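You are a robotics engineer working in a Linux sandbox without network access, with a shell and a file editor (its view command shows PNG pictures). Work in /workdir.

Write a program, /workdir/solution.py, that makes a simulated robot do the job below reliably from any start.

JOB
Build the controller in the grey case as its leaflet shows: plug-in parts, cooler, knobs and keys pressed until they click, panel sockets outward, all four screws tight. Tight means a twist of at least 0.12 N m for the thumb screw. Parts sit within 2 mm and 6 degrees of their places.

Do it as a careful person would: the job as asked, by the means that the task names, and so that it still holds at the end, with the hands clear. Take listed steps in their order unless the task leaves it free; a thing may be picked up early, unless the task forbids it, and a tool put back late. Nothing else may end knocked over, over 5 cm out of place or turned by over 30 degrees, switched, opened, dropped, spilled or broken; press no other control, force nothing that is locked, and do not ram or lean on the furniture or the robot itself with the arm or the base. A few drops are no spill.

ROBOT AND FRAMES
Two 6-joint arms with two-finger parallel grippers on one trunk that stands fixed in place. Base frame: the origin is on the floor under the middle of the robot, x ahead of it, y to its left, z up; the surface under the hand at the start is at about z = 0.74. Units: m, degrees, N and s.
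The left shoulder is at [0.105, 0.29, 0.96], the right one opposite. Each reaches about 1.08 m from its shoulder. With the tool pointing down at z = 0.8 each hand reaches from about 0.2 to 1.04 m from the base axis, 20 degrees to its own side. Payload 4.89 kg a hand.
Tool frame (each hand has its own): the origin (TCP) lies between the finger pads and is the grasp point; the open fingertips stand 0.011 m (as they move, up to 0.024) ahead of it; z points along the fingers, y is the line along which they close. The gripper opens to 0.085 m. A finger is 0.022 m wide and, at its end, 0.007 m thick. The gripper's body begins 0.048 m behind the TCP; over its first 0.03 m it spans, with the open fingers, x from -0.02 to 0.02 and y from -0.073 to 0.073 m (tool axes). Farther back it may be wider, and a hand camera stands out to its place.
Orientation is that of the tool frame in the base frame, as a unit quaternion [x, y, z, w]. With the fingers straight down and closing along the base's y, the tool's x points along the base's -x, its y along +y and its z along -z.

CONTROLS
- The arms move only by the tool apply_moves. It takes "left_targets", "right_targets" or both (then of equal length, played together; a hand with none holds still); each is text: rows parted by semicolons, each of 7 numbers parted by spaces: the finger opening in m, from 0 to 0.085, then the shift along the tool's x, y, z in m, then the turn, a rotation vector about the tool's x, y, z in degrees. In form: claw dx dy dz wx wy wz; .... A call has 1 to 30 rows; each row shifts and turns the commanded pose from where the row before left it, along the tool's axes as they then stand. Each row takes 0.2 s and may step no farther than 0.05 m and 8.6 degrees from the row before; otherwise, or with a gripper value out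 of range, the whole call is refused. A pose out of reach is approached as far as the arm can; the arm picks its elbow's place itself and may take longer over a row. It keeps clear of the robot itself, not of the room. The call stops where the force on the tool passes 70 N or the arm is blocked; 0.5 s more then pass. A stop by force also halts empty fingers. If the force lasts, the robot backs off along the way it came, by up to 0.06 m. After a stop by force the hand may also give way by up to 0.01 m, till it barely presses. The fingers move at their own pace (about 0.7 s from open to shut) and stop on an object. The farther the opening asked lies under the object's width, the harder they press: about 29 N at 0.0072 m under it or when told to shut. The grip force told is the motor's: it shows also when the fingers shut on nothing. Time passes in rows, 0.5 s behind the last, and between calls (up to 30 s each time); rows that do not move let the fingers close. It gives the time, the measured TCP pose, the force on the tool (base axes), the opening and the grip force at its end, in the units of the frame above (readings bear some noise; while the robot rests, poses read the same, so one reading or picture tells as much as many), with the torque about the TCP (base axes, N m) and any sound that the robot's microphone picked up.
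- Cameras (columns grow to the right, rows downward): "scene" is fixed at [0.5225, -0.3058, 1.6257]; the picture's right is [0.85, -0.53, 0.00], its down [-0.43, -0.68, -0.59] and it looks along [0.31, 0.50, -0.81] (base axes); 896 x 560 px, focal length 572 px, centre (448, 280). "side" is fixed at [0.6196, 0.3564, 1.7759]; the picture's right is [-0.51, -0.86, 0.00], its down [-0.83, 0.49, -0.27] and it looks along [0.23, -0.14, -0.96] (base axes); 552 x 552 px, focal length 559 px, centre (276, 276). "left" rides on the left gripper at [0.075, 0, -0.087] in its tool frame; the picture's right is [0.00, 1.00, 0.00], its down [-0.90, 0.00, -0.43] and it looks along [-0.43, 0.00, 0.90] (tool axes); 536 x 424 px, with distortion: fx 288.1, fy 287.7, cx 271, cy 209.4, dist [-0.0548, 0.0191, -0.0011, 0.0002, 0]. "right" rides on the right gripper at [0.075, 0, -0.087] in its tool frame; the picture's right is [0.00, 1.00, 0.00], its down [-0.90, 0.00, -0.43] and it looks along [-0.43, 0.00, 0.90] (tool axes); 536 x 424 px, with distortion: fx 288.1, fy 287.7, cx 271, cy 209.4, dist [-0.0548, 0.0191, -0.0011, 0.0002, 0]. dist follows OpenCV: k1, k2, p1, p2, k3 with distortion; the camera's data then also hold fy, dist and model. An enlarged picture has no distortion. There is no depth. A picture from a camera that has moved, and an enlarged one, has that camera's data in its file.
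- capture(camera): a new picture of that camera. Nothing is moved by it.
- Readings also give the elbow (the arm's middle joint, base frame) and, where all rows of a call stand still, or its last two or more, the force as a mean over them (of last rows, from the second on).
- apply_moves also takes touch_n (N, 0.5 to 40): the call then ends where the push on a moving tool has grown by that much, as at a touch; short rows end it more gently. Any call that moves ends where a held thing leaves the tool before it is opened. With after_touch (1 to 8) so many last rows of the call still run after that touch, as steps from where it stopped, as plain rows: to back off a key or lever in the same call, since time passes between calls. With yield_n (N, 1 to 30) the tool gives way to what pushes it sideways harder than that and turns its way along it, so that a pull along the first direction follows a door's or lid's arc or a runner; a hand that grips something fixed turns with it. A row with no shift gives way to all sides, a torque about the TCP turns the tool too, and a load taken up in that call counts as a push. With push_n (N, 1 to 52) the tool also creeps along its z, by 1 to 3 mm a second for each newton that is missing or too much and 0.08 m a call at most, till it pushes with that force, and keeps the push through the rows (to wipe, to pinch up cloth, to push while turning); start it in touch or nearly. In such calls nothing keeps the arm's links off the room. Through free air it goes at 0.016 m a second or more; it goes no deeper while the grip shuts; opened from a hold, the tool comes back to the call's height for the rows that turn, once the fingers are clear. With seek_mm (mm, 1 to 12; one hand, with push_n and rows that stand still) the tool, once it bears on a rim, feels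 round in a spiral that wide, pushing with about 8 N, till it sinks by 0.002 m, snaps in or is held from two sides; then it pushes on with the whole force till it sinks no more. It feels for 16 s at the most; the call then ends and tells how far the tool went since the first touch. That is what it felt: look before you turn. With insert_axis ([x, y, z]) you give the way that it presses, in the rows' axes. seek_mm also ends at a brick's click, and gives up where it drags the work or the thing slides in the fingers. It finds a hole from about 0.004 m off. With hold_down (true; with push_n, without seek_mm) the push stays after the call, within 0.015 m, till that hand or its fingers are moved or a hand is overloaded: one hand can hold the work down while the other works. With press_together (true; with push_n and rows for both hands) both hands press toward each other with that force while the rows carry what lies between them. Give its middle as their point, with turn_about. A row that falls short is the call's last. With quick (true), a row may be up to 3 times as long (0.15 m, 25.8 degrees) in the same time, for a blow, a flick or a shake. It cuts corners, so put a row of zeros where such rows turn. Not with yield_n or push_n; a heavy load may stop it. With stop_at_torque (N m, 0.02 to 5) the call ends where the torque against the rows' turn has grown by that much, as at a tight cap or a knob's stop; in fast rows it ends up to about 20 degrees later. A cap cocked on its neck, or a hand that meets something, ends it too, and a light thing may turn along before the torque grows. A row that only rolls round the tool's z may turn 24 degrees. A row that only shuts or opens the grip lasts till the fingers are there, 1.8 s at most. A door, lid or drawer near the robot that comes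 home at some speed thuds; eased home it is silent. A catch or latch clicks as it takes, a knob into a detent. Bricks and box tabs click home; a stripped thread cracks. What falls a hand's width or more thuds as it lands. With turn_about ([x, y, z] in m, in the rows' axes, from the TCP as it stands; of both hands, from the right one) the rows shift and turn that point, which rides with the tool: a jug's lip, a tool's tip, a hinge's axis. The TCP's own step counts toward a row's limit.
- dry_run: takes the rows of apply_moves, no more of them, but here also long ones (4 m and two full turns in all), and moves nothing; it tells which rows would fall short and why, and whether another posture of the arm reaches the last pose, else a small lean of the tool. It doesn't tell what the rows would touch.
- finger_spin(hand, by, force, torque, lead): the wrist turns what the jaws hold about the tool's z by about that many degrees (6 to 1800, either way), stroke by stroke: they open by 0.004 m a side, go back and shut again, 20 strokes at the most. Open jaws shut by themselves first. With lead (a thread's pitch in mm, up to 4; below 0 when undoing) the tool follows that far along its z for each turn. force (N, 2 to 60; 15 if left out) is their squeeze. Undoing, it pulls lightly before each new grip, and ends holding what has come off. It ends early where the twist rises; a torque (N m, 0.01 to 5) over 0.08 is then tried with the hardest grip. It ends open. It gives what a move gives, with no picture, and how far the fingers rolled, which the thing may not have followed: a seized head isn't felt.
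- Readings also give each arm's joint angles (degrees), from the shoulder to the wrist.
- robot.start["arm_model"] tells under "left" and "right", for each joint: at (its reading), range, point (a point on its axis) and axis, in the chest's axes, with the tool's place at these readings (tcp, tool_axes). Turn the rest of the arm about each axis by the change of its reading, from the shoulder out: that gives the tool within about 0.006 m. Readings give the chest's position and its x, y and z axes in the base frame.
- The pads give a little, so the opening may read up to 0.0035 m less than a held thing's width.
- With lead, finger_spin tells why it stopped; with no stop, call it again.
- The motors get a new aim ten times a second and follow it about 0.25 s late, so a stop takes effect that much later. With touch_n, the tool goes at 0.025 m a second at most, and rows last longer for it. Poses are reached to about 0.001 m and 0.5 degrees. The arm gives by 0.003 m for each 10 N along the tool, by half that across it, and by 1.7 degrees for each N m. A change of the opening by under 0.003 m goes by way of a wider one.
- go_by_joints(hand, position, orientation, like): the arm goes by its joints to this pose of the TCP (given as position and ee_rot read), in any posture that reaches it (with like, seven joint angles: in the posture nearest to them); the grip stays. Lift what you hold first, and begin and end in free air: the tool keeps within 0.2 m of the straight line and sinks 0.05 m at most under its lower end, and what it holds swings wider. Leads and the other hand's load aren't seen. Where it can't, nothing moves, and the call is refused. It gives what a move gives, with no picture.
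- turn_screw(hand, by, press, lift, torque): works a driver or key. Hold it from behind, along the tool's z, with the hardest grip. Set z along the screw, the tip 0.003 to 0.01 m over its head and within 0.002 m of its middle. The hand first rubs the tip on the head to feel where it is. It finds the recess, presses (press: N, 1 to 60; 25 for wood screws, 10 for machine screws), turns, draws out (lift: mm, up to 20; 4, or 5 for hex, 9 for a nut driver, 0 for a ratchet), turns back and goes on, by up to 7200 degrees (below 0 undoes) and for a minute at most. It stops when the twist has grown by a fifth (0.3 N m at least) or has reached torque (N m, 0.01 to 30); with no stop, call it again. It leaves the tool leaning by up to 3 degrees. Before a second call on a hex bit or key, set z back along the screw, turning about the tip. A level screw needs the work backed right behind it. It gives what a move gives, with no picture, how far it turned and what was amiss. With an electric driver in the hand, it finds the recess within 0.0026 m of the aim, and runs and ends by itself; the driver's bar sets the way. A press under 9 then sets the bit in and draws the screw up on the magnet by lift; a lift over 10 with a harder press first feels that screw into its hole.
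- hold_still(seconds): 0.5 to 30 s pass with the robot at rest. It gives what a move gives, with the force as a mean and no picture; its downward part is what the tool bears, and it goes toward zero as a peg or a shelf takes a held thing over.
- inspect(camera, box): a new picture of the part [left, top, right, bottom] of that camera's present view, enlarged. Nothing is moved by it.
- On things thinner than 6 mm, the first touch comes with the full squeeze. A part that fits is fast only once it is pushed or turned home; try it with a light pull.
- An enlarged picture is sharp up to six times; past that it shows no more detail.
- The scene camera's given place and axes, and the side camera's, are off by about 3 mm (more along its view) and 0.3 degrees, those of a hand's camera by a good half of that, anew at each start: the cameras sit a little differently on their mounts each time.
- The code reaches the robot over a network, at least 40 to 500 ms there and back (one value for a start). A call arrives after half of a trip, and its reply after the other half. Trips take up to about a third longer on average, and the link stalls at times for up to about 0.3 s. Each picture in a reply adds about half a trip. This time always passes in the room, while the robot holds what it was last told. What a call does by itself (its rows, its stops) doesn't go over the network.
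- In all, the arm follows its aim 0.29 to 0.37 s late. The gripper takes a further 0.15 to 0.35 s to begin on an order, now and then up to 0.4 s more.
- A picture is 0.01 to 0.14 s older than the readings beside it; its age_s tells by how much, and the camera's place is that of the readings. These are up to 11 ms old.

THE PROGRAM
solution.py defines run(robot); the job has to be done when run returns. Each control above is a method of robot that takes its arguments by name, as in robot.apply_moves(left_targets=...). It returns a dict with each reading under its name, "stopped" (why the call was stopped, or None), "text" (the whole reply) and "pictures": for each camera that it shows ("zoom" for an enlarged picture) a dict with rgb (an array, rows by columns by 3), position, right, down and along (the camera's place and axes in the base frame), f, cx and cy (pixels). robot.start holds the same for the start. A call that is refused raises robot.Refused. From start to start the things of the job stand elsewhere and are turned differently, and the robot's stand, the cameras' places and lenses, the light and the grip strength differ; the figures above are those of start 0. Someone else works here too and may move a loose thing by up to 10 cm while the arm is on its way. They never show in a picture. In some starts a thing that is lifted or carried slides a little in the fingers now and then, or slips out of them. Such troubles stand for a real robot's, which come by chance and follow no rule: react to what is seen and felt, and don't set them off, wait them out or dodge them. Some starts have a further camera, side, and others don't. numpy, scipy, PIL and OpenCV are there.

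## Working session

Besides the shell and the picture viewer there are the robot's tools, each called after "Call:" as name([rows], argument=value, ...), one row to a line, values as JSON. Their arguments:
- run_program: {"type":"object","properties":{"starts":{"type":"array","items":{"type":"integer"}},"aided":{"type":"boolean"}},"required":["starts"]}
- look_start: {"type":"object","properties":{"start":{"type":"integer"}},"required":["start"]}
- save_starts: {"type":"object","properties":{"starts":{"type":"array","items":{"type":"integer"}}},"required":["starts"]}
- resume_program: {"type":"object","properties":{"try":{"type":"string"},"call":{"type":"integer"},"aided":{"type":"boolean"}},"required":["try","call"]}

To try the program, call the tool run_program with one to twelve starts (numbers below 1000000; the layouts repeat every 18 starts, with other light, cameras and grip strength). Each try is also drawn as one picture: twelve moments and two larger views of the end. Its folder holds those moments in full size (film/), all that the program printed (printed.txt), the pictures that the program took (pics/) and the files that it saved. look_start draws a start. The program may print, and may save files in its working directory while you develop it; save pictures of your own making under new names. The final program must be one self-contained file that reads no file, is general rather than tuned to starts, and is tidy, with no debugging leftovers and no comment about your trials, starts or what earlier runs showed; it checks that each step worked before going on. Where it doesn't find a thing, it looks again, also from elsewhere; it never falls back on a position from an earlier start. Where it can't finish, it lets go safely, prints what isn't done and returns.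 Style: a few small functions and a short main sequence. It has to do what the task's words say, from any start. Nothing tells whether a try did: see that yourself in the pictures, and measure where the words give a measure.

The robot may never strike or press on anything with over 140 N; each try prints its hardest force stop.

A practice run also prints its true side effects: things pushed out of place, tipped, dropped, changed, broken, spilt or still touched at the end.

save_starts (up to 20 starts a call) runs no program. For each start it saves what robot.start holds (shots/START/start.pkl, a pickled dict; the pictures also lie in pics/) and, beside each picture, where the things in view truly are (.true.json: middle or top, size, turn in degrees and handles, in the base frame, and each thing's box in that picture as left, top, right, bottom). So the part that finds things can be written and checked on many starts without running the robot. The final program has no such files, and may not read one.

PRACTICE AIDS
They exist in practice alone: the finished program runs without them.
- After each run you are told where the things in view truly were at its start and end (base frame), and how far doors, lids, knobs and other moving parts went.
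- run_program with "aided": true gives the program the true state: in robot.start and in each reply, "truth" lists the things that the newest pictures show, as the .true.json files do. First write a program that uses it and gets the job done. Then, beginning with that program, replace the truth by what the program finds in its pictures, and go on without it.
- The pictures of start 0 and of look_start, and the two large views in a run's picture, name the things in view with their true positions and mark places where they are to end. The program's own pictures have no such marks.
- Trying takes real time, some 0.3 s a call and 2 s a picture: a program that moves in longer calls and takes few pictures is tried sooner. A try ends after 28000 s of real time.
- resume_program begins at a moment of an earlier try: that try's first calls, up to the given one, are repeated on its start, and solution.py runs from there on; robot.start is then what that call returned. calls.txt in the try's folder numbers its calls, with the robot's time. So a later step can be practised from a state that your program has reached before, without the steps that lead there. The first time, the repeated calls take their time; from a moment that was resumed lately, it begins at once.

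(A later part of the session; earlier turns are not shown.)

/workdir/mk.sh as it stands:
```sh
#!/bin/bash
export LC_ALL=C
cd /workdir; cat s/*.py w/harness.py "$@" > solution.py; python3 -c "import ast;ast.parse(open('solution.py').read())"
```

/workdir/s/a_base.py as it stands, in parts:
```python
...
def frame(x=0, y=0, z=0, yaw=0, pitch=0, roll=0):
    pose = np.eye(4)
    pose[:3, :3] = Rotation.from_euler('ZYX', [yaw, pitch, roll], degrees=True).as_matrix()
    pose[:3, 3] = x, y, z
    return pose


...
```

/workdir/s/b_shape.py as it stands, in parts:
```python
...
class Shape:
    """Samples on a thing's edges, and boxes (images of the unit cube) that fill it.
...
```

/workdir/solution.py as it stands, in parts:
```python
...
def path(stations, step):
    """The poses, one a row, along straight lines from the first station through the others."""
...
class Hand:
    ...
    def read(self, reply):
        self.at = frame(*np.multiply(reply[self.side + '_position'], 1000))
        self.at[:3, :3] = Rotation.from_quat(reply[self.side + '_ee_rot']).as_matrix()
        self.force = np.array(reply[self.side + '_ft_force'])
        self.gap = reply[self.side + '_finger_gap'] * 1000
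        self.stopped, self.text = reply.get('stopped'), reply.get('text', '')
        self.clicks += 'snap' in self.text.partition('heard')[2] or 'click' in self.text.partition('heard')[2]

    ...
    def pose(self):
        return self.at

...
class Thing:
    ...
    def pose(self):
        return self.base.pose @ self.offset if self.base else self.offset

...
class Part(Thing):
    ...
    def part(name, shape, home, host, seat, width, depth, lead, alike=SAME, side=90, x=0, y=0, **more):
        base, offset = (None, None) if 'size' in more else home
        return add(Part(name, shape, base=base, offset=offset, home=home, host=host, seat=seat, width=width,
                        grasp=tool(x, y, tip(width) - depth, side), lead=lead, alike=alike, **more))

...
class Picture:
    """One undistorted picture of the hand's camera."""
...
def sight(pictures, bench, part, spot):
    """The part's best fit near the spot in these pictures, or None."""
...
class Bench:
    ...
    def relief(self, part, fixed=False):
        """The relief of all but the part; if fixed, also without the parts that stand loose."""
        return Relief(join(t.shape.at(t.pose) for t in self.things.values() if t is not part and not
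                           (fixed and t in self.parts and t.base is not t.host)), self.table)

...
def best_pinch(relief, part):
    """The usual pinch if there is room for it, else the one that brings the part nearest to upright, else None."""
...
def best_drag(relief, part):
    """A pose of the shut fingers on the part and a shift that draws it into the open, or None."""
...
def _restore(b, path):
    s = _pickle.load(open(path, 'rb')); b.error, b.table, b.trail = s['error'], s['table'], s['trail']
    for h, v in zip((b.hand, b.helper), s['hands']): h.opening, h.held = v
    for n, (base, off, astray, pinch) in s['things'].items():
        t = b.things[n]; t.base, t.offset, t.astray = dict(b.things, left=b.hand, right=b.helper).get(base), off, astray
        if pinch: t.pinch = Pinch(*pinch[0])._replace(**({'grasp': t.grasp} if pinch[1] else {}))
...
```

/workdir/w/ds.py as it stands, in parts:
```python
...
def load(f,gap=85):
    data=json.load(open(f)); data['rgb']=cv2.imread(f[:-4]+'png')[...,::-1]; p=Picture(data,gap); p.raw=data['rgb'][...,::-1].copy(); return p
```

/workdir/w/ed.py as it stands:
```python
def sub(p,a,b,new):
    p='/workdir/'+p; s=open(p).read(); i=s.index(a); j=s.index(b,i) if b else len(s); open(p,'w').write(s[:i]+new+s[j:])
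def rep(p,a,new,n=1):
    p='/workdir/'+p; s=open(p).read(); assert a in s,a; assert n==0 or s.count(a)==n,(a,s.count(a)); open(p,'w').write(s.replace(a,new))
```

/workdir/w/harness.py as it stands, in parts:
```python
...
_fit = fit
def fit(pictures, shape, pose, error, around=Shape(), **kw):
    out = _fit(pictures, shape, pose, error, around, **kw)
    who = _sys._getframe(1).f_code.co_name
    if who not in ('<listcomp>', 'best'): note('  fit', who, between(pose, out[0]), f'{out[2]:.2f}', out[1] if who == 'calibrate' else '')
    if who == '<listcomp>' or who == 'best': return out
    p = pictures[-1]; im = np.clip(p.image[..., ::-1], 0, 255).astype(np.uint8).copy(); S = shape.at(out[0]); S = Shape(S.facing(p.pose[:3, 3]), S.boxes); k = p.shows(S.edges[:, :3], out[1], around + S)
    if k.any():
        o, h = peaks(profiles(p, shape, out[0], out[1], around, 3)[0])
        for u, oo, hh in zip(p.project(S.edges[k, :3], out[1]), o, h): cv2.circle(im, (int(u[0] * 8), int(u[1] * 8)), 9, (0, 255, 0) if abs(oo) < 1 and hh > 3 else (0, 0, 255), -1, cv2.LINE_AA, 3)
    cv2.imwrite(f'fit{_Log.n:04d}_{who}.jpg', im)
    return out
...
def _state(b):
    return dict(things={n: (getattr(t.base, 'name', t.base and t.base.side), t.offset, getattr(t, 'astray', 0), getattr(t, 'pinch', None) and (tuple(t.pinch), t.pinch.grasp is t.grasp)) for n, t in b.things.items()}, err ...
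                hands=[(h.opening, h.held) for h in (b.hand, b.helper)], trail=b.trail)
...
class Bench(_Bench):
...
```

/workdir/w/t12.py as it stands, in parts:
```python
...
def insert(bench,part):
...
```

Call:
run_program(starts=[35,36,37], aided=true)

```text
start 35: the program ran to its end; ended at 45 s after 17 calls; force stops 0; side effects: none; picture: runs/022_start35/film.png
truly, at the start (base frame, m): controller case middle [0.851, 0.182, 0.764], turned -112.0 degrees; main board middle [0.711, 0.428, 0.78], turned -78.0 degrees; case fan middle [0.97, 0.371, 0.763], turned -95.0 degrees; input panel middle [0.909, -0.095, 0.764], turned -89.0 degrees; output panel middle [0.953, -0.094, 0.764], turned -89.0 degrees; controller cover middle [0.7, -0.086, 0.764], turned -91.0 degrees; plug-in relay middle [0.924, 0.471, 0.761], turned -5.0 degrees; power brick middle [0.92, 0.423, 0.759], turned -95.0 degrees; radio card middle [0.978, 0.467, 0.761], turned -95.0 degrees; input card middle [0.974, 0.419, 0.761], turned 85.0 degrees; backup battery middle [0.916, 0.375, 0.762], turned -95.0 degrees; processor cooler middle [0.866, 0.466, 0.764], turned -95.0 degrees; key cap middle [0.861, 0.414, 0.759], turned -95.0 degrees; key cap middle [0.858, 0.376, 0.759], turned -95.0 degrees; thumb screw middle [0.859, -0.008, 0.754], turned -89.0 degrees; thumb screw middle [0.859, -0.042, 0.754], turned -89.0 degrees
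truly, at the end (base frame, m): controller case middle [0.851, 0.182, 0.764], turned -112.0 degrees; main board middle [0.711, 0.428, 0.78], turned -78.0 degrees; case fan middle [0.97, 0.371, 0.763], turned -95.0 degrees; input panel middle [0.909, -0.095, 0.764], turned -89.0 degrees; output panel middle [0.953, -0.094, 0.764], turned -89.0 degrees; controller cover middle [0.7, -0.086, 0.764], turned -91.0 degrees; plug-in relay middle [0.924, 0.471, 0.761], turned -5.0 degrees; power brick middle [0.92, 0.423, 0.759], turned -95.0 degrees; radio card middle [0.978, 0.467, 0.761], turned -95.0 degrees; input card middle [0.974, 0.419, 0.761], turned 85.0 degrees; backup battery middle [0.916, 0.375, 0.762], turned -95.0 degrees; processor cooler middle [0.866, 0.466, 0.764], turned -95.0 degrees; key cap middle [0.861, 0.414, 0.759], turned -95.0 degrees; key cap middle [0.858, 0.376, 0.759], turned -95.0 degrees; thumb screw middle [0.859, -0.008, 0.754], turned -89.0 degrees; thumb screw middle [0.859, -0.042, 0.754], turned -89.0 degrees
ith open(f'state{_Log.n:04d}.pkl', 'wb') as o: _pickle.dump(_state(bench), o)
                                                                 ~~~~~~^^^^^^^
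  File "solution.py", line 1497, in _state
    return dict(things={n: (getattr(t.base, 'name', t.base and t.base.side), t.offset, getattr(t, 'astray', 0), getattr(t, 'pinch', None) and (tuple(t.pinch), t.pinch.grasp is t.grasp)) for n, t in b.things.items()}, error=b.error, table=b.table,
                                                               ^^^^^^^^^^^
AttributeError: 'Thing' object has no attribute 'side'. Did you mean: 'size'?

start 36: the program ran to its end; ended at 42 s after 17 calls; force stops 0; side effects: none; picture: runs/022_start36/film.png
truly, at the start (base frame, m): controller case middle [0.807, 0.179, 0.764], turned -112.0 degrees; main board middle [0.671, 0.461, 0.78], turned -91.0 degrees; case fan middle [0.971, 0.426, 0.763], turned -70.0 degrees; input panel middle [0.905, -0.078, 0.764], turned -87.0 degrees; output panel middle [0.948, -0.076, 0.764], turned -87.0 degrees; controller cover middle [0.704, -0.098, 0.764], turned -79.0 degrees; plug-in relay middle [0.887, 0.498, 0.761], turned 20.0 degrees; power brick middle [0.903, 0.453, 0.759], turned -70.0 degrees; radio card middle [0.937, 0.516, 0.761], turned -70.0 degrees; input card middle [0.954, 0.471, 0.761], turned 110.0 degrees; backup battery middle [0.92, 0.408, 0.762], turned -70.0 degrees; processor cooler middle [0.836, 0.468, 0.764], turned -70.0 degrees; key cap middle [0.854, 0.419, 0.759], turned -70.0 degrees; key cap middle [0.867, 0.384, 0.759], turned -70.0 degrees; thumb screw middle [0.851, 0.006, 0.754], turned -87.0 degrees; thumb screw middle [0.853, -0.028, 0.754], turned -87.0 degrees
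truly, at the end (base frame, m): controller case middle [0.807, 0.179, 0.764], turned -112.0 degrees; main board middle [0.671, 0.461, 0.78], turned -91.0 degrees; case fan middle [0.971, 0.426, 0.763], turned -70.0 degrees; input panel middle [0.905, -0.078, 0.764], turned -87.0 degrees; output panel middle [0.948, -0.076, 0.764], turned -87.0 degrees; controller cover middle [0.704, -0.098, 0.764], turned -79.0 degrees; plug-in relay middle [0.887, 0.498, 0.761], turned 20.0 degrees; power brick middle [0.903, 0.453, 0.759], turned -70.0 degrees; radio card middle [0.937, 0.516, 0.761], turned -70.0 degrees; input card middle [0.954, 0.471, 0.761], turned 110.0 degrees; backup battery middle [0.92, 0.408, 0.762], turned -70.0 degrees; processor cooler middle [0.836, 0.468, 0.764], turned -70.0 degrees; key cap middle [0.854, 0.419, 0.759], turned -70.0 degrees; key cap middle [0.867, 0.384, 0.759], turned -70.0 degrees; thumb screw middle [0.851, 0.006, 0.754], turned -87.0 degrees; thumb screw middle [0.853, -0.028, 0.754], turned -87.0 degrees
ith open(f'state{_Log.n:04d}.pkl', 'wb') as o: _pickle.dump(_state(bench), o)
                                                                 ~~~~~~^^^^^^^
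  File "solution.py", line 1497, in _state
    return dict(things={n: (getattr(t.base, 'name', t.base and t.base.side), t.offset, getattr(t, 'astray', 0), getattr(t, 'pinch', None) and (tuple(t.pinch), t.pinch.grasp is t.grasp)) for n, t in b.things.items()}, error=b.error, table=b.table,
                                                               ^^^^^^^^^^^
AttributeError: 'Thing' object has no attribute 'side'. Did you mean: 'size'?

start 37: the program ran to its end; ended at 42 s after 17 calls; force stops 0; side effects: none; picture: runs/022_start37/film.png
truly, at the start (base frame, m): controller case middle [0.808, 0.203, 0.764], turned -74.0 degrees; main board middle [0.701, 0.454, 0.78], turned -101.0 degrees; case fan middle [0.973, 0.428, 0.763], turned -70.0 degrees; input panel middle [0.889, -0.043, 0.764], turned -91.0 degrees; output panel middle [0.933, -0.043, 0.764], turned -91.0 degrees; controller cover middle [0.687, -0.07, 0.764], turned -79.0 degrees; plug-in relay middle [0.889, 0.5, 0.761], turned 20.0 degrees; power brick middle [0.906, 0.455, 0.759], turned -70.0 degrees; radio card middle [0.94, 0.518, 0.761], turned -70.0 degrees; input card middle [0.956, 0.473, 0.761], turned 110.0 degrees; backup battery middle [0.922, 0.41, 0.762], turned -70.0 degrees; processor cooler middle [0.838, 0.47, 0.764], turned -70.0 degrees; key cap middle [0.856, 0.422, 0.759], turned -70.0 degrees; key cap middle [0.869, 0.386, 0.759], turned -70.0 degrees; thumb screw middle [0.841, 0.045, 0.754], turned -91.0 degrees; thumb screw middle [0.841, 0.011, 0.754], turned -91.0 degrees
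truly, at the end (base frame, m): controller case middle [0.808, 0.203, 0.764], turned -74.0 degrees; main board middle [0.701, 0.454, 0.78], turned -101.0 degrees; case fan middle [0.973, 0.428, 0.763], turned -70.0 degrees; input panel middle [0.889, -0.043, 0.764], turned -91.0 degrees; output panel middle [0.933, -0.043, 0.764], turned -91.0 degrees; controller cover middle [0.687, -0.07, 0.764], turned -79.0 degrees; plug-in relay middle [0.889, 0.5, 0.761], turned 20.0 degrees; power brick middle [0.906, 0.455, 0.759], turned -70.0 degrees; radio card middle [0.94, 0.518, 0.761], turned -70.0 degrees; input card middle [0.956, 0.473, 0.761], turned 110.0 degrees; backup battery middle [0.922, 0.41, 0.762], turned -70.0 degrees; processor cooler middle [0.838, 0.47, 0.764], turned -70.0 degrees; key cap middle [0.856, 0.422, 0.759], turned -70.0 degrees; key cap middle [0.869, 0.386, 0.759], turned -70.0 degrees; thumb screw middle [0.841, 0.045, 0.754], turned -91.0 degrees; thumb screw middle [0.841, 0.011, 0.754], turned -91.0 degrees
ith open(f'state{_Log.n:04d}.pkl', 'wb') as o: _pickle.dump(_state(bench), o)
                                                                 ~~~~~~^^^^^^^
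  File "solution.py", line 1497, in _state
    return dict(things={n: (getattr(t.base, 'name', t.base and t.base.side), t.offset, getattr(t, 'astray', 0), getattr(t, 'pinch', None) and (tuple(t.pinch), t.pinch.grasp is t.grasp)) for n, t in b.things.items()}, error=b.error, table=b.table,
                                                               ^^^^^^^^^^^
AttributeError: 'Thing' object has no attribute 'side'. Did you mean: 'size'?
```

```bash
cd /workdir && python3 - <<'E'
import sys; sys.path.insert(0,'w')
from ed import *
rep('w/harness.py',"getattr(t.base, 'name', t.base and t.base.side)","getattr(t.base, 'name', getattr(t.base, 'side', None))")
E
./mk.sh w/t12.py && python3 - <<'E'
import pickle,os
os.chdir('/tmp')
exec(open('/workdir/solution.py').read())
class R:
    start=pickle.load(open('/workdir/shots/0/start.pkl','rb')); Refused=Exception
b=Bench(R()); s=_state(b); pickle.dumps(s); print('ok')
E
```

```text
ok
```

Call:
run_program(starts=[35,36], aided=true)

```text
start 35: the program ran to its end; ended at 112 s after 55 calls; force stops 0; side effects: none; picture: runs/023_start35/film.png
truly, at the start (base frame, m): controller case middle [0.851, 0.182, 0.764], turned -112.0 degrees; main board middle [0.711, 0.428, 0.78], turned -78.0 degrees; case fan middle [0.97, 0.371, 0.763], turned -95.0 degrees; input panel middle [0.909, -0.095, 0.764], turned -89.0 degrees; output panel middle [0.953, -0.094, 0.764], turned -89.0 degrees; controller cover middle [0.7, -0.086, 0.764], turned -91.0 degrees; plug-in relay middle [0.924, 0.471, 0.761], turned -5.0 degrees; power brick middle [0.92, 0.423, 0.759], turned -95.0 degrees; radio card middle [0.978, 0.467, 0.761], turned -95.0 degrees; input card middle [0.974, 0.419, 0.761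], turned 85.0 degrees; backup battery middle [0.916, 0.375, 0.762], turned -95.0 degrees; processor cooler middle [0.866, 0.466, 0.764], turned -95.0 degrees; key cap middle [0.861, 0.414, 0.759], turned -95.0 degrees; key cap middle [0.858, 0.376, 0.759], turned -95.0 degrees; thumb screw middle [0.859, -0.008, 0.754], turned -89.0 degrees; thumb screw middle [0.859, -0.042, 0.754], turned -89.0 degrees
truly, at the end (base frame, m): controller case middle [0.683, 0.177, 0.764], turned -90.0 degrees; main board middle [0.695, 0.341, 0.796], turned -82.0 degrees; case fan middle [0.97, 0.371, 0.763], turned -95.0 degrees; input panel middle [0.909, -0.095, 0.764], turned -89.0 degrees; output panel middle [0.953, -0.094, 0.764], turned -89.0 degrees; controller cover middle [0.7, -0.086, 0.764], turned -91.0 degrees; plug-in relay middle [0.924, 0.471, 0.761], turned -5.0 degrees; power brick middle [0.92, 0.423, 0.759], turned -95.0 degrees; radio card middle [0.978, 0.467, 0.761], turned -95.0 degrees; input card middle [0.974, 0.419, 0.761], turned 85.0 degrees; backup battery middle [0.916, 0.375, 0.762], turned -95.0 degrees; processor cooler middle [0.866, 0.466, 0.764], turned -95.0 degrees; key cap middle [0.861, 0.414, 0.759], turned -95.0 degrees; key cap middle [0.858, 0.376, 0.759], turned -95.0 degrees; thumb screw middle [0.859, -0.008, 0.754], turned -89.0 degrees; thumb screw middle [0.859, -0.042, 0.754], turned -89.0 degrees
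_fit
    t0 = _time.time(); out = _best_fit(pictures, part, guesses, error, around, accept); ims = []
                             ~~~~~~~~~^^^^^^^^^^^^^^^^^^^^^^^^^^^^^^^^^^^^^^^^^^^^^^^^
  File "solution.py", line 700, in best_fit
    found = best(guesses)
  File "solution.py", line 695, in best
    fits = [fit(pictures, shape, pose @ centre, error, around, [5, 5, 5, 12, 12, 12], spans=(14, 10, 7, 5, 4, 4))
            ~~~^^^^^^^^^^^^^^^^^^^^^^^^^^^^^^^^^^^^^^^^^^^^^^^^^^^^^^^^^^^^^^^^^^^^^^^^^^^^^^^^^^^^^^^^^^^^^^^^^^
TypeError: fit() takes from 4 to 5 positional arguments but 6 were given

start 36: the program ran to its end; ended at 158 s after 87 calls; force stops 0; side effects: none; picture: runs/023_start36/film.png
truly, at the start (base frame, m): controller case middle [0.807, 0.179, 0.764], turned -112.0 degrees; main board middle [0.671, 0.461, 0.78], turned -91.0 degrees; case fan middle [0.971, 0.426, 0.763], turned -70.0 degrees; input panel middle [0.905, -0.078, 0.764], turned -87.0 degrees; output panel middle [0.948, -0.076, 0.764], turned -87.0 degrees; controller cover middle [0.704, -0.098, 0.764], turned -79.0 degrees; plug-in relay middle [0.887, 0.498, 0.761], turned 20.0 degrees; power brick middle [0.903, 0.453, 0.759], turned -70.0 degrees; radio card middle [0.937, 0.516, 0.761], turned -70.0 degrees; input card middle [0.954, 0.471, 0.761], turned 110.0 degrees; backup battery middle [0.92, 0.408, 0.762], turned -70.0 degrees; processor cooler middle [0.836, 0.468, 0.764], turned -70.0 degrees; key cap middle [0.854, 0.419, 0.759], turned -70.0 degrees; key cap middle [0.867, 0.384, 0.759], turned -70.0 degrees; thumb screw middle [0.851, 0.006, 0.754], turned -87.0 degrees; thumb screw middle [0.853, -0.028, 0.754], turned -87.0 degrees
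truly, at the end (base frame, m): controller case middle [0.683, 0.196, 0.764], turned -91.0 degrees; main board middle [0.682, 0.196, 0.777], turned -91.0 degrees; case fan middle [0.971, 0.426, 0.763], turned -70.0 degrees; input panel middle [0.905, -0.078, 0.764], turned -87.0 degrees; output panel middle [0.948, -0.076, 0.764], turned -87.0 degrees; controller cover middle [0.704, -0.098, 0.764], turned -79.0 degrees; plug-in relay middle [0.887, 0.498, 0.761], turned 20.0 degrees; power brick middle [0.903, 0.453, 0.759], turned -70.0 degrees; radio card middle [0.937, 0.516, 0.761], turned -70.0 degrees; input card middle [0.954, 0.471, 0.761], turned 110.0 degrees; backup battery middle [0.83, 0.296, 0.755], turned -78.0 degrees; processor cooler middle [0.836, 0.468, 0.764], turned -70.0 degrees; key cap middle [0.854, 0.419, 0.759], turned -70.0 degrees; key cap middle [0.867, 0.384, 0.759], turned -70.0 degrees; thumb screw middle [0.851, 0.006, 0.754], turned -87.0 degrees; thumb screw middle [0.853, -0.028, 0.754], turned -87.0 degrees
_fit
    t0 = _time.time(); out = _best_fit(pictures, part, guesses, error, around, accept); ims = []
                             ~~~~~~~~~^^^^^^^^^^^^^^^^^^^^^^^^^^^^^^^^^^^^^^^^^^^^^^^^
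  File "solution.py", line 700, in best_fit
    found = best(guesses)
  File "solution.py", line 695, in best
    fits = [fit(pictures, shape, pose @ centre, error, around, [5, 5, 5, 12, 12, 12], spans=(14, 10, 7, 5, 4, 4))
            ~~~^^^^^^^^^^^^^^^^^^^^^^^^^^^^^^^^^^^^^^^^^^^^^^^^^^^^^^^^^^^^^^^^^^^^^^^^^^^^^^^^^^^^^^^^^^^^^^^^^^
TypeError: fit() takes from 4 to 5 positional arguments but 6 were given
```

```bash
cd /workdir && python3 - <<'E'
import sys; sys.path.insert(0,'w')
from ed import *
rep('w/harness.py',"def fit(pictures, shape, pose, error, around=Shape(), **kw):\n    out = _fit(pictures, shape, pose, error, around, **kw)","def fit(pictures, shape, pose, error, around=Shape(), *a, **kw):\n    out = _fit(pictures, shape, pose, error, around, *a, **kw)")
E
./mk.sh w/t12.py; ls runs/023_start36 runs/023_start36/pics | tr '\n' ' '; W=200 w/lc 023_start36 | tail -60
```

```text
runs/023_start36: calls.txt film film.png fit0007_find.jpg fit0015_calibrate.jpg fit0017_look.jpg fit0034_look.jpg fit0041_in_hand.jpg fit0044_look.jpg fit0045_in_hand.jpg fit0065_look.jpg fit0066_look.jpg fit0072_in_hand.jpg log.txt pics printed.txt solution.py state0017.pkl state0026.pkl state0032.pkl state0042.pkl state0057.pkl state0063.pkl state0073.pkl state0077.pkl  runs/023_start36/pics: 000_left.json 000_left.png 000_right.json 000_right.png 000_scene.json 000_scene.png 000_side.json 000_side.png 004_zoom.json 004_zoom.png 006_zoom.json 006_zoom.png 009_zoom.json 009_zoom.png 012_zoom.json 012_zoom.png 014_zoom.json 014_zoom.png 017_zoom.json 017_zoom.png 019_zoom.json 019_zoom.png 022_zoom.json 022_zoom.png 038_zoom.json 038_zoom.png 041_zoom.json 041_zoom.png 044_zoom.json 044_zoom.png 052_zoom.json 052_zoom.png 056_zoom.json 056_zoom.png 057_zoom.json 057_zoom.png 076_zoom.json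 076_zoom.png 080_zoom.json 080_zoom.png 082_zoom.json 082_zoom.png 084_zoom.json 084_zoom.png 090_zoom.json 090_zoom.png 099_zoom.json 099_zoom.png 101_zoom.json 101_zoom.png 103_zoom.json 103_zoom.png 106_zoom.json 106_zoom.png 108_zoom.json 108_zoom.png [45 86s] fit in_hand [0.02 0.01 -0. 0.01 0.02 -0.01] 0.98 
[47 89s] over [0.43 0.09 -11.81 -0.05 -0.18 0.22]
[48 92s] . 10 {'push_n': 10} [676.7 196.4 781.3] f [1.2 -1.8 9.3] g 30.0/45
[49 95s] . 10 {'push_n': 10} [676.7 196.4 781.2] f [-0.4 -0.6 10.2] g 30.0/45
[50 97s] light [0.27 0.2 -0.71 0.07 -0.3 0.22] 0
[54 104s] . 10 {'push_n': 8} [675.4 195.9 791.8] f [-3.5 0.5 8.7] g 0.0/35
[55 107s] . 10 {'push_n': 8} [675.4 195.9 791.8] f [-3. 1.1 8.9] g 0.0/35
[56 109s] top [0.91 -0.14 -0.82 -0.11 0.34 -0.13]
[57 111s] == build_in battery
[63 120s] == pick_up battery
[65 125s] fit look [0.15 1.47 0. 0. 0. 0.21] 1.00 
[66 125s] fit look [0.07 0.08 0. 0. 0. 0.07] 0.67 
[70 130s] . 2 {'touch_n': 4} [918.9 407.3 786.6] f [0.1 0.4 0.7] g 36.5/0
[71 132s] grasp [0.61 0.23 -1.24 0.13 -0.09 -0.07] 28.5
[72 132s] fit in_hand [-0.03 -0. 0. 0. -0. 0. ] 0.64 
[73 133s] == place battery
[75 137s] . 6 [736.8 169.1 875.2] f [-0.9 0.1 -0.5] g 42.9/0 heard: thud
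[75 137s] DROP battery 5
[75 137s] TROUBLE practice drop
[76 138s] . 2 [736.9 169.4 875.1] f [0.3 -0.2 0.4] g 42.9/0 R [399.6 -500.4 1050.3] [-0.8 0.5 1. ]
[77 139s] == pick_up battery
[87 158s] CRASH Traceback (most recent call last):
 File "solution.py", line 1519, in run
 try: globals().get('test', _run)(_Proxy(robot))
 ~~~~~~~~~~~~~~~~~~~~~~~~~~~^^^^^^^^^^^^^^^
 File "solution.py", line 1544, in test
 _Log.todo=list(PLANS[seed%3]); note('PLAN',_Log.todo); _run(robot)
 ~~~~^^^^^^^
 File "solution.py", line 1436, in run
 build_in(bench, part)
 ~~~~~~~~^^^^^^^^^^^^^
 File "solution.py", line 1537, in build_in
 try: _build_in(bench,part)
 ~~~~~~~~~^^^^^^^^^^^^
 File "solution.py", line 1509, in g
 return f(bench, *a, **k)
 File "solution.py", line 1382, in build_in
 pick_up(bench, part)
 ~~~~~~~^^^^^^^^^^^^^
 File "solution.py", line 1509, in g
 return f(bench, *a, **k)
 File "solution.py", line 1350, in pick_up
 bench.locate(part)
 ~~~~~~~~~~~~^^^^^^
 File "solution.py", line 914, in locate
 fits += filter(None, [sight(pictures, self, part, spot)])
 ~~~~~^^^^^^^^^^^^^^^^^^^^^^^^^^^^
 File "solution.py", line 765, in sight
 return best_fit(pictures, part, guesses, bench.error, bench.around(part), accept)
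 File "solution.py", line 1484, in best_fit
 t0 = _time.time(); out = _best_fit(pictures, part, guesses, error, around, accept); ims = []
 ~~~~~~~~~^^^^^^^^^^^^^^^^^^^^^^^^^^^^^^^^^^^^^^^^^^^^^^^^
 File "solution.py", line 700, in best_fit
 found = best(guesses)
 File "solution.py", line 695, in best
 fits = [fit(pictures, shape, pose @ centre, error, around, [5, 5, 5, 12, 12, 12], spans=(14, 10, 7, 5, 4, 4))
 ~~~^^^^^^^^^^^^^^^^^^^^^^^^^^^^^^^^^^^^^^^^^^^^^^^^^^^^^^^^^^^^^^^^^^^^^^^^^^^^^^^^^^^^^^^^^^^^^^^^^^
TypeError: fit() takes from 4 to 5 positional arguments but 6 were given

[87 158s] real 183
```

```bash
cd /workdir && cat > w/sm.py <<'E'
# offline: load solution + harness, restore a state
import pickle,os,glob,json,sys,time
os.makedirs('/tmp/sm',exist_ok=True); os.chdir('/tmp/sm')
exec(open('/workdir/solution.py').read())
class R:
    start=pickle.load(open('/workdir/shots/0/start.pkl','rb')); Refused=Exception
def load(run,state):
    b=Bench(R()); _restore(b,f'/workdir/runs/{run}/state{state:04d}.pkl'); return b
def zooms(run,gap=85):
    out=[]
    for f in sorted(glob.glob(f'/workdir/runs/{run}/pics/*_zoom.png'),key=lambda f:int(os.path.basename(f).split('_')[0])):
        out.append(f)
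    return out
def pic(f,gap=85):
    data=json.load(open(f[:-3]+'json')); data['rgb']=cv2.imread(f)[...,::-1]; return Picture(data,gap)
E
cat > /tmp/a.py <<'E'
exec(open('/workdir/w/sm.py').read())
b=load('023_start36',77); P=[pic(f) for f in zooms('023_start36')[-5:]]; part=b.things['battery']; print(part.pose[:3,3])
t=time.time(); f=sight(P,b,part,np.array([830,296.])); print(f.share,f.count,f.pose,time.time()-t)
part.base,part.offset=None,f.pose
t=time.time(); p=best_pinch(b.relief(part),part); print(p,time.time()-t)
t=time.time(); print(best_drag(b.relief(part),part),time.time()-t)
E
python3 /tmp/a.py
```

```text
[736.55 169.78 884.28]Traceback (most recent call last):
  File "/tmp/a.py", line 3, in <module>
    t=time.time(); f=sight(P,b,part,np.array([830,296.])); print(f.share,f.count,f.pose,time.time()-t)
                                                                 ^^^^^^^
AttributeError: 'NoneType' object has no attribute 'share'
```

```bash
cd /workdir && cat > /tmp/a.py <<'E'
exec(open('/workdir/w/sm.py').read())
b=load('023_start36',77); P=[pic(f) for f in zooms('023_start36')[-5:]]; part=b.things['battery']; print(part.pose[:3,3])
t=time.time(); f=sight(P,b,part,np.array([736,170.])); print(f and (f.share,f.count,f.pose),time.time()-t)
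part.base,part.offset=None,frame(830,296,b.table+7.4,-78,0,90)
t=time.time(); p=best_pinch(b.relief(part),part); print(p,time.time()-t)
t=time.time(); print(best_drag(b.relief(part),part),time.time()-t)
E
python3 /tmp/a.py
```

```text
[736.55 169.78 884.28]
(np.float64(0.41076487252124644), 353, array([[  1.  ,   0.01,  -0.01, 719.75],
       [  0.  ,   0.85,   0.53, 194.65],
       [  0.01,  -0.53,   0.85, 777.55],
       [  0.  ,   0.  ,   0.  ,   1.  ]])) 7.925330877304077
Pinch(grasp=array([[  1.  ,   0.  ,   0.  ,   0.  ],
       [  0.  ,   0.  ,  -1.  ,  19.25],
       [  0.  ,   1.  ,   0.  , -15.3 ],
       [  0.  ,   0.  ,   0.  ,   1.  ]]), width=np.float64(30.6), opening=np.float64(39.6), worth=np.float64(65.0), rest=array([[  0.5 ,  -0.  ,   0.87, 849.25],
       [  0.87,   0.  ,  -0.5 , 247.35],
       [  0.  ,   1.  ,   0.  , 746.88],
       [  0.  ,   0.  ,   0.  ,   1.  ]])) 10.58105754852295
(array([[  0.87,   0.5 ,   0.  , 844.97],
       [  0.5 ,  -0.87,   0.  , 299.18],
       [  0.  ,   0.  ,  -1.  , 778.88],
       [  0.  ,   0.  ,   0.  ,   1.  ]]), array([-19.56,  -4.16,   0.  ])) 3.4845902919769287
```

Call:
run_program(starts=[35,36], aided=true)

```text
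start 35: the simulator could not run this start; take another

start 36: the simulator could not run this start; take another
```

```bash
cd /workdir; ls runs | tail -4; ls runs/024* 2>/dev/null | head -40; for s in 35 36; do W=200 w/lc 024_start$s | tail -15; done
```

```text
023_start35
023_start36
024_start35
024_start36
runs/024_start35:
fit0007_find.jpg
fit0015_calibrate.jpg
fit0017_look.jpg
fit0033_look.jpg
fit0041_in_hand.jpg
fit0093_in_hand.jpg
fit0096_look.jpg
fit0097_in_hand.jpg
fit0123_look.jpg
fit0124_look.jpg
fit0131_in_hand.jpg
fit0134_look.jpg
fit0135_in_hand.jpg
fit0148_look.jpg
fit0149_look.jpg
fit0170_look.jpg
fit0171_look.jpg
fit0176_in_hand.jpg
fit0179_look.jpg
fit0180_in_hand.jpg
loc0056.jpg
loc0073.jpg
loc0084.jpg
log.txt
pics
printed.txt
solution.py
state0017.pkl
state0025.pkl
state0031.pkl
state0042.pkl
state0046.pkl
state0094.pkl
state0115.pkl
state0121.pkl
state0132.pkl
state0162.pkl
state0168.pkl
state0177.pkl
[170 342s] fit look [-0.12 2.19 0. 0. 0. -0.11] 1.00 
[171 342s] fit look [1.05 -1.01 0. 0. 0. -0.1 ] 0.94 
[174 347s] . 2 {'touch_n': 4} [887.6 420.9 782. ] f [0.6 0.1 0.2] g 39.1/0
[175 348s] grasp [0.01 0.32 -0.02 0.11 -0.12 -0.48] 31.9
[176 348s] fit in_hand [0.14 -0.22 0. -0. 0. -0. ] 0.77 
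[177 350s] == place power brick
[179 353s] fit look [0.57 0.14 0. 0. 0. 0.25] 0.88 
[180 353s] fit in_hand [-0.37 0.03 0.38 0. 0.4 -0. ] 0.84 
[184 359s] over [-0.32 -0.32 -11.42 0.34 0.07 -0.17]
[185 362s] . 10 {'push_n': 10} [715.5 232.9 792.1] f [-5.7 2.3 10.4] g 31.9/42
[186 364s] . 10 {'push_n': 10} [715.6 232.9 792. ] f [-5. 1.9 10. ] g 31.9/42
[187 367s] light [-0.14 0.38 -3.22 0.23 0.18 -0.17] 0
[188 370s] . 10 {'push_n': 15} [716. 232.6 789.2] f [-6.2 2.4 15. ] g 31.9/42 heard: snap
[189 372s] hard 15 [-0.52 0.18 -0.42 0.34 0.29 -0.17] 1
[191 375s] == build_in relay
[180 332s] fit in_hand [-0.26 0.02 0.04 -0. 0.64 -0. ] 0.76 
[184 338s] over [-0.31 -0.07 -10.36 -0.34 -0.07 0.23]
[185 340s] . 10 {'push_n': 10} [713.7 251.7 791.3] f [-3. -0.8 10.8] g 32.1/45
[186 343s] . 10 {'push_n': 10} [713.8 251.7 791.2] f [-2.9 0.8 10.7] g 32.1/44
[187 346s] light [-0.73 -0.37 -3.45 -0.23 -0.07 0. ] 0
[188 348s] . 10 {'push_n': 15} [713.8 251.7 788.5] f [-4.4 1.4 15. ] g 32.1/45 heard: snap
[189 351s] hard 15 [-0.61 -0.37 -0.85 -0.12 0.04 0. ] 1
[191 353s] == build_in relay
[197 363s] == pick_up relay
[199 370s] fit look [-0.18 0.16 0. 0. 0. 0.01] 0.98 
[200 370s] fit look [1.2 -0.64 0. 0. 0. -0.44] 0.93 
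[204 375s] . 2 {'touch_n': 4} [861.8 498.3 785.2] f [-0.8 -0.1 0.1] g 28.4/0
[205 377s] grasp [-0.01 0.29 -0.55 0.32 0.06 0.11] 21.1
[206 377s] fit in_hand [0.3 -0.31 0. 0. 0. -0. ] 0.72 
[207 378s] == place relay
```

```bash
cd /workdir && uptime; free -m; cat runs/024_start35/printed.txt | tail -5; W=200 w/lc 024_start35 42 115 | grep -v push_n;  W=200 w/lc 024_start36 73 165 | grep -v push_n
```

```text
 22:05:25 up  5:20,  0 users,  load average: 0.42, 0.44, 0.62
               total        used        free      shared  buff/cache   available
Mem:            3987         383        3497          13         372        3603
Swap:              0           0           0
[42 88s] == place board
[44 92s] DROP board 4
[44 92s] TROUBLE practice drop
[45 93s] . 2 [672.2 177.6 876.1] f [-0.1 0.9 -0.5] g 43.8/0 R [399.8 -500.8 1050.5] [0.1 0.1 0.2]
[46 94s] == pick_up board
[56 113s] SIGHT board None None
[73 158s] SIGHT board None None
[84 193s] SIGHT board (0.93, 2239, array([700.05, 347.14, 791.92]), 18) ('main board', np.float64(3.6), 18)
[84 193s] plan [700.97 340.65 771.6 ] 0.95 (30, 0, np.float64(-0.95), array([[0. , 0. , 1. ],
[91 221s] . 9 {'touch_n': 4} [693.9 349.2 797.4] f [0.1 -0.1 0.2] g 37.2/0
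[92 222s] grasp [-0.21 1.09 0.13 -0.25 -0.06 -0.06] 30.0
[93 222s] fit in_hand [-0.57 -0.09 0.14 0.2 0.11 0.18] 0.94 
[94 224s] == place board
[96 227s] fit look [1.05 3.53 0. 0. 0. 0.06] 0.93 
[97 227s] fit in_hand [0.02 0.02 0.02 -0.01 0.02 -0. ] 0.96 
[105 237s] over [0.35 0.08 -12.13 0.31 -0.03 0.47]
[108 245s] light [-0.11 0.44 -0.73 0.31 -0.15 0.47] 0
[114 258s] top [0.53 0.41 0.24 -0.23 0.11 -0.28]
[115 259s] == build_in battery
[74 134s] . 2 {'touch_n': 4} [918.6 408.8 785.5] f [0.1 -0.5 0.6] g 36.3/0
[75 136s] grasp [0.64 0.9 0.11 0.09 0.13 0.02] 28.9
[76 136s] fit in_hand [-0.19 -0. 0. -0. -0. 0. ] 0.53 
[77 137s] == place battery
[79 141s] DROP battery 5
[79 141s] TROUBLE practice drop
[80 142s] . 2 [735.2 172.9 871.2] f [0. 0.4 0.2] g 42.8/0 R [401.3 -500.5 1049.8] [-0.3 -0.1 -0.2]
[81 143s] == pick_up battery
[91 162s] SIGHT battery (0.42, 391, array([719.66, 186.09, 769.15]), 32) ('controller case', np.float64(39.3), 0)
[108 203s] SIGHT battery (0.44, 428, array([915.65, 428.81, 766.21]), 151) ('power brick', np.float64(29.1), 0)
[119 235s] SIGHT battery (0.81, 366, array([834.75, 300.54, 755.55]), 1) ('backup battery', np.float64(0.8), 0)
[119 235s] plan [835.11 300.47 770.85] 1.0 (29, 0, np.float64(-1.0), array([[0. , 0. , 1. ],
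[127 259s] . 10 {'touch_n': 4} [834.3 301.7 779.6] f [1.4 0.4 0.7] g 36.3/0
[128 260s] grasp [0.74 1.46 -0.85 0.08 -0.07 0.19] 28.6
[129 260s] fit in_hand [-0.13 -0.24 0. -0. -0. 0. ] 0.63 
[130 262s] == place battery
[132 265s] fit look [-0.52 -0.68 0. 0. 0. 0.04] 0.88 
[133 265s] fit in_hand [0.25 -0.02 -0.14 -0. -0.44 -0. ] 0.65 
[139 272s] over [0.49 -0.13 -10.79 0.11 -0.03 0.18]
[142 280s] light [0.04 -0.42 -3.69 0. 0.09 -0.16] 0
[144 285s] hard 15 [0.12 -0.52 -0.89 -0.11 0.09 -0.16] 1
[148 291s] fit look [-0.38 0.17 0. 0. 0. 0.01] 1.00 
[149 291s] fit look [-0.82 0.35 0. 0. 0. 0.25] 0.94 
[154 297s] . 2 {'touch_n': 4} [902.3 454.4 782.4] f [0.3 0.1 -0.2] g 38.9/0
[158 303s] == build_in power brick
[164 313s] == pick_up power brick
```

Call:
run_program(starts=[37,38,39], aided=true)

```text
start 37: the program ran to its end; ended at 4360 s after 1981 calls; force stops 0; side effects: none; picture: runs/025_start37/film.png
truly, at the start (base frame, m): controller case middle [0.808, 0.203, 0.764], turned -74.0 degrees; main board middle [0.701, 0.454, 0.78], turned -101.0 degrees; case fan middle [0.973, 0.428, 0.763], turned -70.0 degrees; input panel middle [0.889, -0.043, 0.764], turned -91.0 degrees; output panel middle [0.933, -0.043, 0.764], turned -91.0 degrees; controller cover middle [0.687, -0.07, 0.764], turned -79.0 degrees; plug-in relay middle [0.889, 0.5, 0.761], turned 20.0 degrees; power brick middle [0.906, 0.455, 0.759], turned -70.0 degrees; radio card middle [0.94, 0.518, 0.761], turned -70.0 degrees; input card middle [0.956, 0.473, 0.761], turned 110.0 degrees; backup battery middle [0.922, 0.41, 0.762], turned -70.0 degrees; processor cooler middle [0.838, 0.47, 0.764], turned -70.0 degrees; key cap middle [0.856, 0.422, 0.759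], turned -70.0 degrees; key cap middle [0.869, 0.386, 0.759], turned -70.0 degrees; thumb screw middle [0.841, 0.045, 0.754], turned -91.0 degrees; thumb screw middle [0.841, 0.011, 0.754], turned -91.0 degrees
truly, at the end (base frame, m): controller case middle [0.679, 0.081, 0.764], turned -90.0 degrees; main board middle [0.679, 0.081, 0.777], turned -90.0 degrees; case fan middle [0.679, -0.009, 0.766], turned -90.0 degrees; input panel middle [0.787, 0.133, 0.744], turned -93.0 degrees; output panel middle [0.752, 0.08, 0.767], turned -90.0 degrees; controller cover middle [0.679, 0.081, 0.798], turned -90.0 degrees; plug-in relay middle [0.675, 0.137, 0.769], turned -91.0 degrees; power brick middle [0.711, 0.137, 0.766], turned -91.0 degrees; radio card middle [0.71, 0.097, 0.768], turned -90.0 degrees; input card middle [0.71, 0.065, 0.768], turned 89.0 degrees; backup battery middle [0.711, 0.027, 0.77], turned -91.0 degrees; processor cooler middle [0.674, 0.029, 0.766], turned -91.0 degrees; key cap middle [0.643, 0.098, 0.8], turned 170.0 degrees; key cap middle [0.643, 0.064, 0.8], turned -85.0 degrees; thumb screw middle [0.74, 0.173, 0.793], turned 53.0 degrees; thumb screw middle [0.619, -0.011, 0.793], turned -117.0 degrees
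DEADEND the blue panel lies where the fingers cannot get it

start 38: the program ran to its end; ended at 4784 s after 2072 calls; force stops 1, the hardest at 70 N; side effects: none; picture: runs/025_start38/film.png
truly, at the start (base frame, m): controller case middle [0.861, 0.184, 0.764], turned -97.0 degrees; main board middle [0.677, 0.459, 0.78], turned -66.0 degrees; case fan middle [0.928, 0.363, 0.763], turned -105.0 degrees; input panel middle [0.916, -0.084, 0.764], turned -88.0 degrees; output panel middle [0.959, -0.082, 0.764], turned -88.0 degrees; controller cover middle [0.723, -0.086, 0.764], turned -85.0 degrees; plug-in relay middle [0.9, 0.469, 0.761], turned -15.0 degrees; power brick middle [0.888, 0.423, 0.759], turned -105.0 degrees; radio card middle [0.952, 0.456, 0.761], turned -105.0 degrees; input card middle [0.94, 0.409, 0.761], turned 75.0 degrees; backup battery middle [0.876, 0.376, 0.762], turned -105.0 degrees; processor cooler middle [0.842, 0.474, 0.764], turned -105.0 degrees; key cap middle [0.828, 0.424, 0.759], turned -105.0 degrees; key cap middle [0.819, 0.387, 0.759], turned -105.0 degrees; thumb screw middle [0.864, 0.001, 0.754], turned -88.0 degrees; thumb screw middle [0.865, -0.033, 0.754], turned -88.0 degrees
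truly, at the end (base frame, m): controller case middle [0.68, 0.065, 0.764], turned -91.0 degrees; main board middle [0.681, 0.065, 0.777], turned -91.0 degrees; case fan middle [0.679, -0.026, 0.766], turned 89.0 degrees; input panel middle [0.777, 0.081, 0.744], turned -90.0 degrees; output panel middle [0.756, 0.064, 0.767], turned -89.0 degrees; controller cover middle [0.68, 0.065, 0.798], turned -91.0 degrees; plug-in relay middle [0.677, 0.12, 0.77], turned -90.0 degrees; power brick middle [0.713, 0.12, 0.766], turned -91.0 degrees; radio card middle [0.712, 0.08, 0.768], turned -91.0 degrees; input card middle [0.837, 0.286, 0.744], turned 0.0 degrees; backup battery middle [0.712, 0.011, 0.77], turned -90.0 degrees; processor cooler middle [0.675, 0.013, 0.766], turned -90.0 degrees; key cap middle [0.645, 0.082, 0.8], turned -87.0 degrees; key cap middle [0.645, 0.048, 0.8], turned -96.0 degrees; thumb screw middle [0.741, 0.156, 0.793], turned 70.0 degrees; thumb screw middle [0.619, -0.027, 0.793], turned -70.0 degrees
DEADEND the red card could not be built in
DEADEND the blue panel lies where the fingers cannot get it

start 39: the program ran to its end; ended at 3242 s after 1307 calls; force stops 0; side effects: none; picture: runs/025_start39/film.png
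truly, at the start (base frame, m): controller case middle [0.824, 0.205, 0.764], turned -89.0 degrees; main board middle [0.683, 0.474, 0.78], turned -86.0 degrees; case fan middle [0.956, 0.444, 0.763], turned -67.0 degrees; input panel middle [0.93, -0.032, 0.764], turned -99.0 degrees; output panel middle [0.973, -0.039, 0.764], turned -99.0 degrees; controller cover middle [0.722, -0.057, 0.764], turned -78.0 degrees; plug-in relay middle [0.869, 0.511, 0.761], turned 23.0 degrees; power brick middle [0.887, 0.467, 0.759], turned -67.0 degrees; radio card middle [0.918, 0.532, 0.761], turned -67.0 degrees; input card middle [0.937, 0.488, 0.761], turned 113.0 degrees; backup battery middle [0.906, 0.423, 0.762], turned -67.0 degrees; processor cooler middle [0.819, 0.479, 0.764], turned -67.0 degrees; key cap middle [0.84, 0.431, 0.759], turned -67.0 degrees; key cap middle [0.854, 0.396, 0.759], turned -67.0 degrees; thumb screw middle [0.895, 0.061, 0.754], turned -99.0 degrees; thumb screw middle [0.89, 0.028, 0.754], turned -99.0 degrees
truly, at the end (base frame, m): controller case middle [0.682, 0.113, 0.764], turned -90.0 degrees; main board middle [0.682, 0.112, 0.777], turned -90.0 degrees; case fan middle [0.683, 0.022, 0.766], turned -90.0 degrees; input panel middle [0.61, 0.111, 0.767], turned -89.0 degrees; output panel middle [0.755, 0.113, 0.767], turned -90.0 degrees; controller cover middle [0.682, 0.112, 0.798], turned -90.0 degrees; plug-in relay middle [0.678, 0.168, 0.769], turned -89.0 degrees; power brick middle [0.714, 0.168, 0.766], turned -90.0 degrees; radio card middle [0.713, 0.129, 0.769], turned -90.0 degrees; input card middle [0.714, 0.097, 0.768], turned 91.0 degrees; backup battery middle [0.715, 0.058, 0.769], turned -90.0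 degrees; processor cooler middle [0.678, 0.06, 0.766], turned -89.0 degrees; key cap middle [0.646, 0.129, 0.8], turned -65.0 degrees; key cap middle [0.647, 0.095, 0.8], turned -83.0 degrees; thumb screw middle [0.741, 0.205, 0.793], turned 171.0 degrees; thumb screw middle [0.623, 0.02, 0.793], turned -117.0 degrees
```

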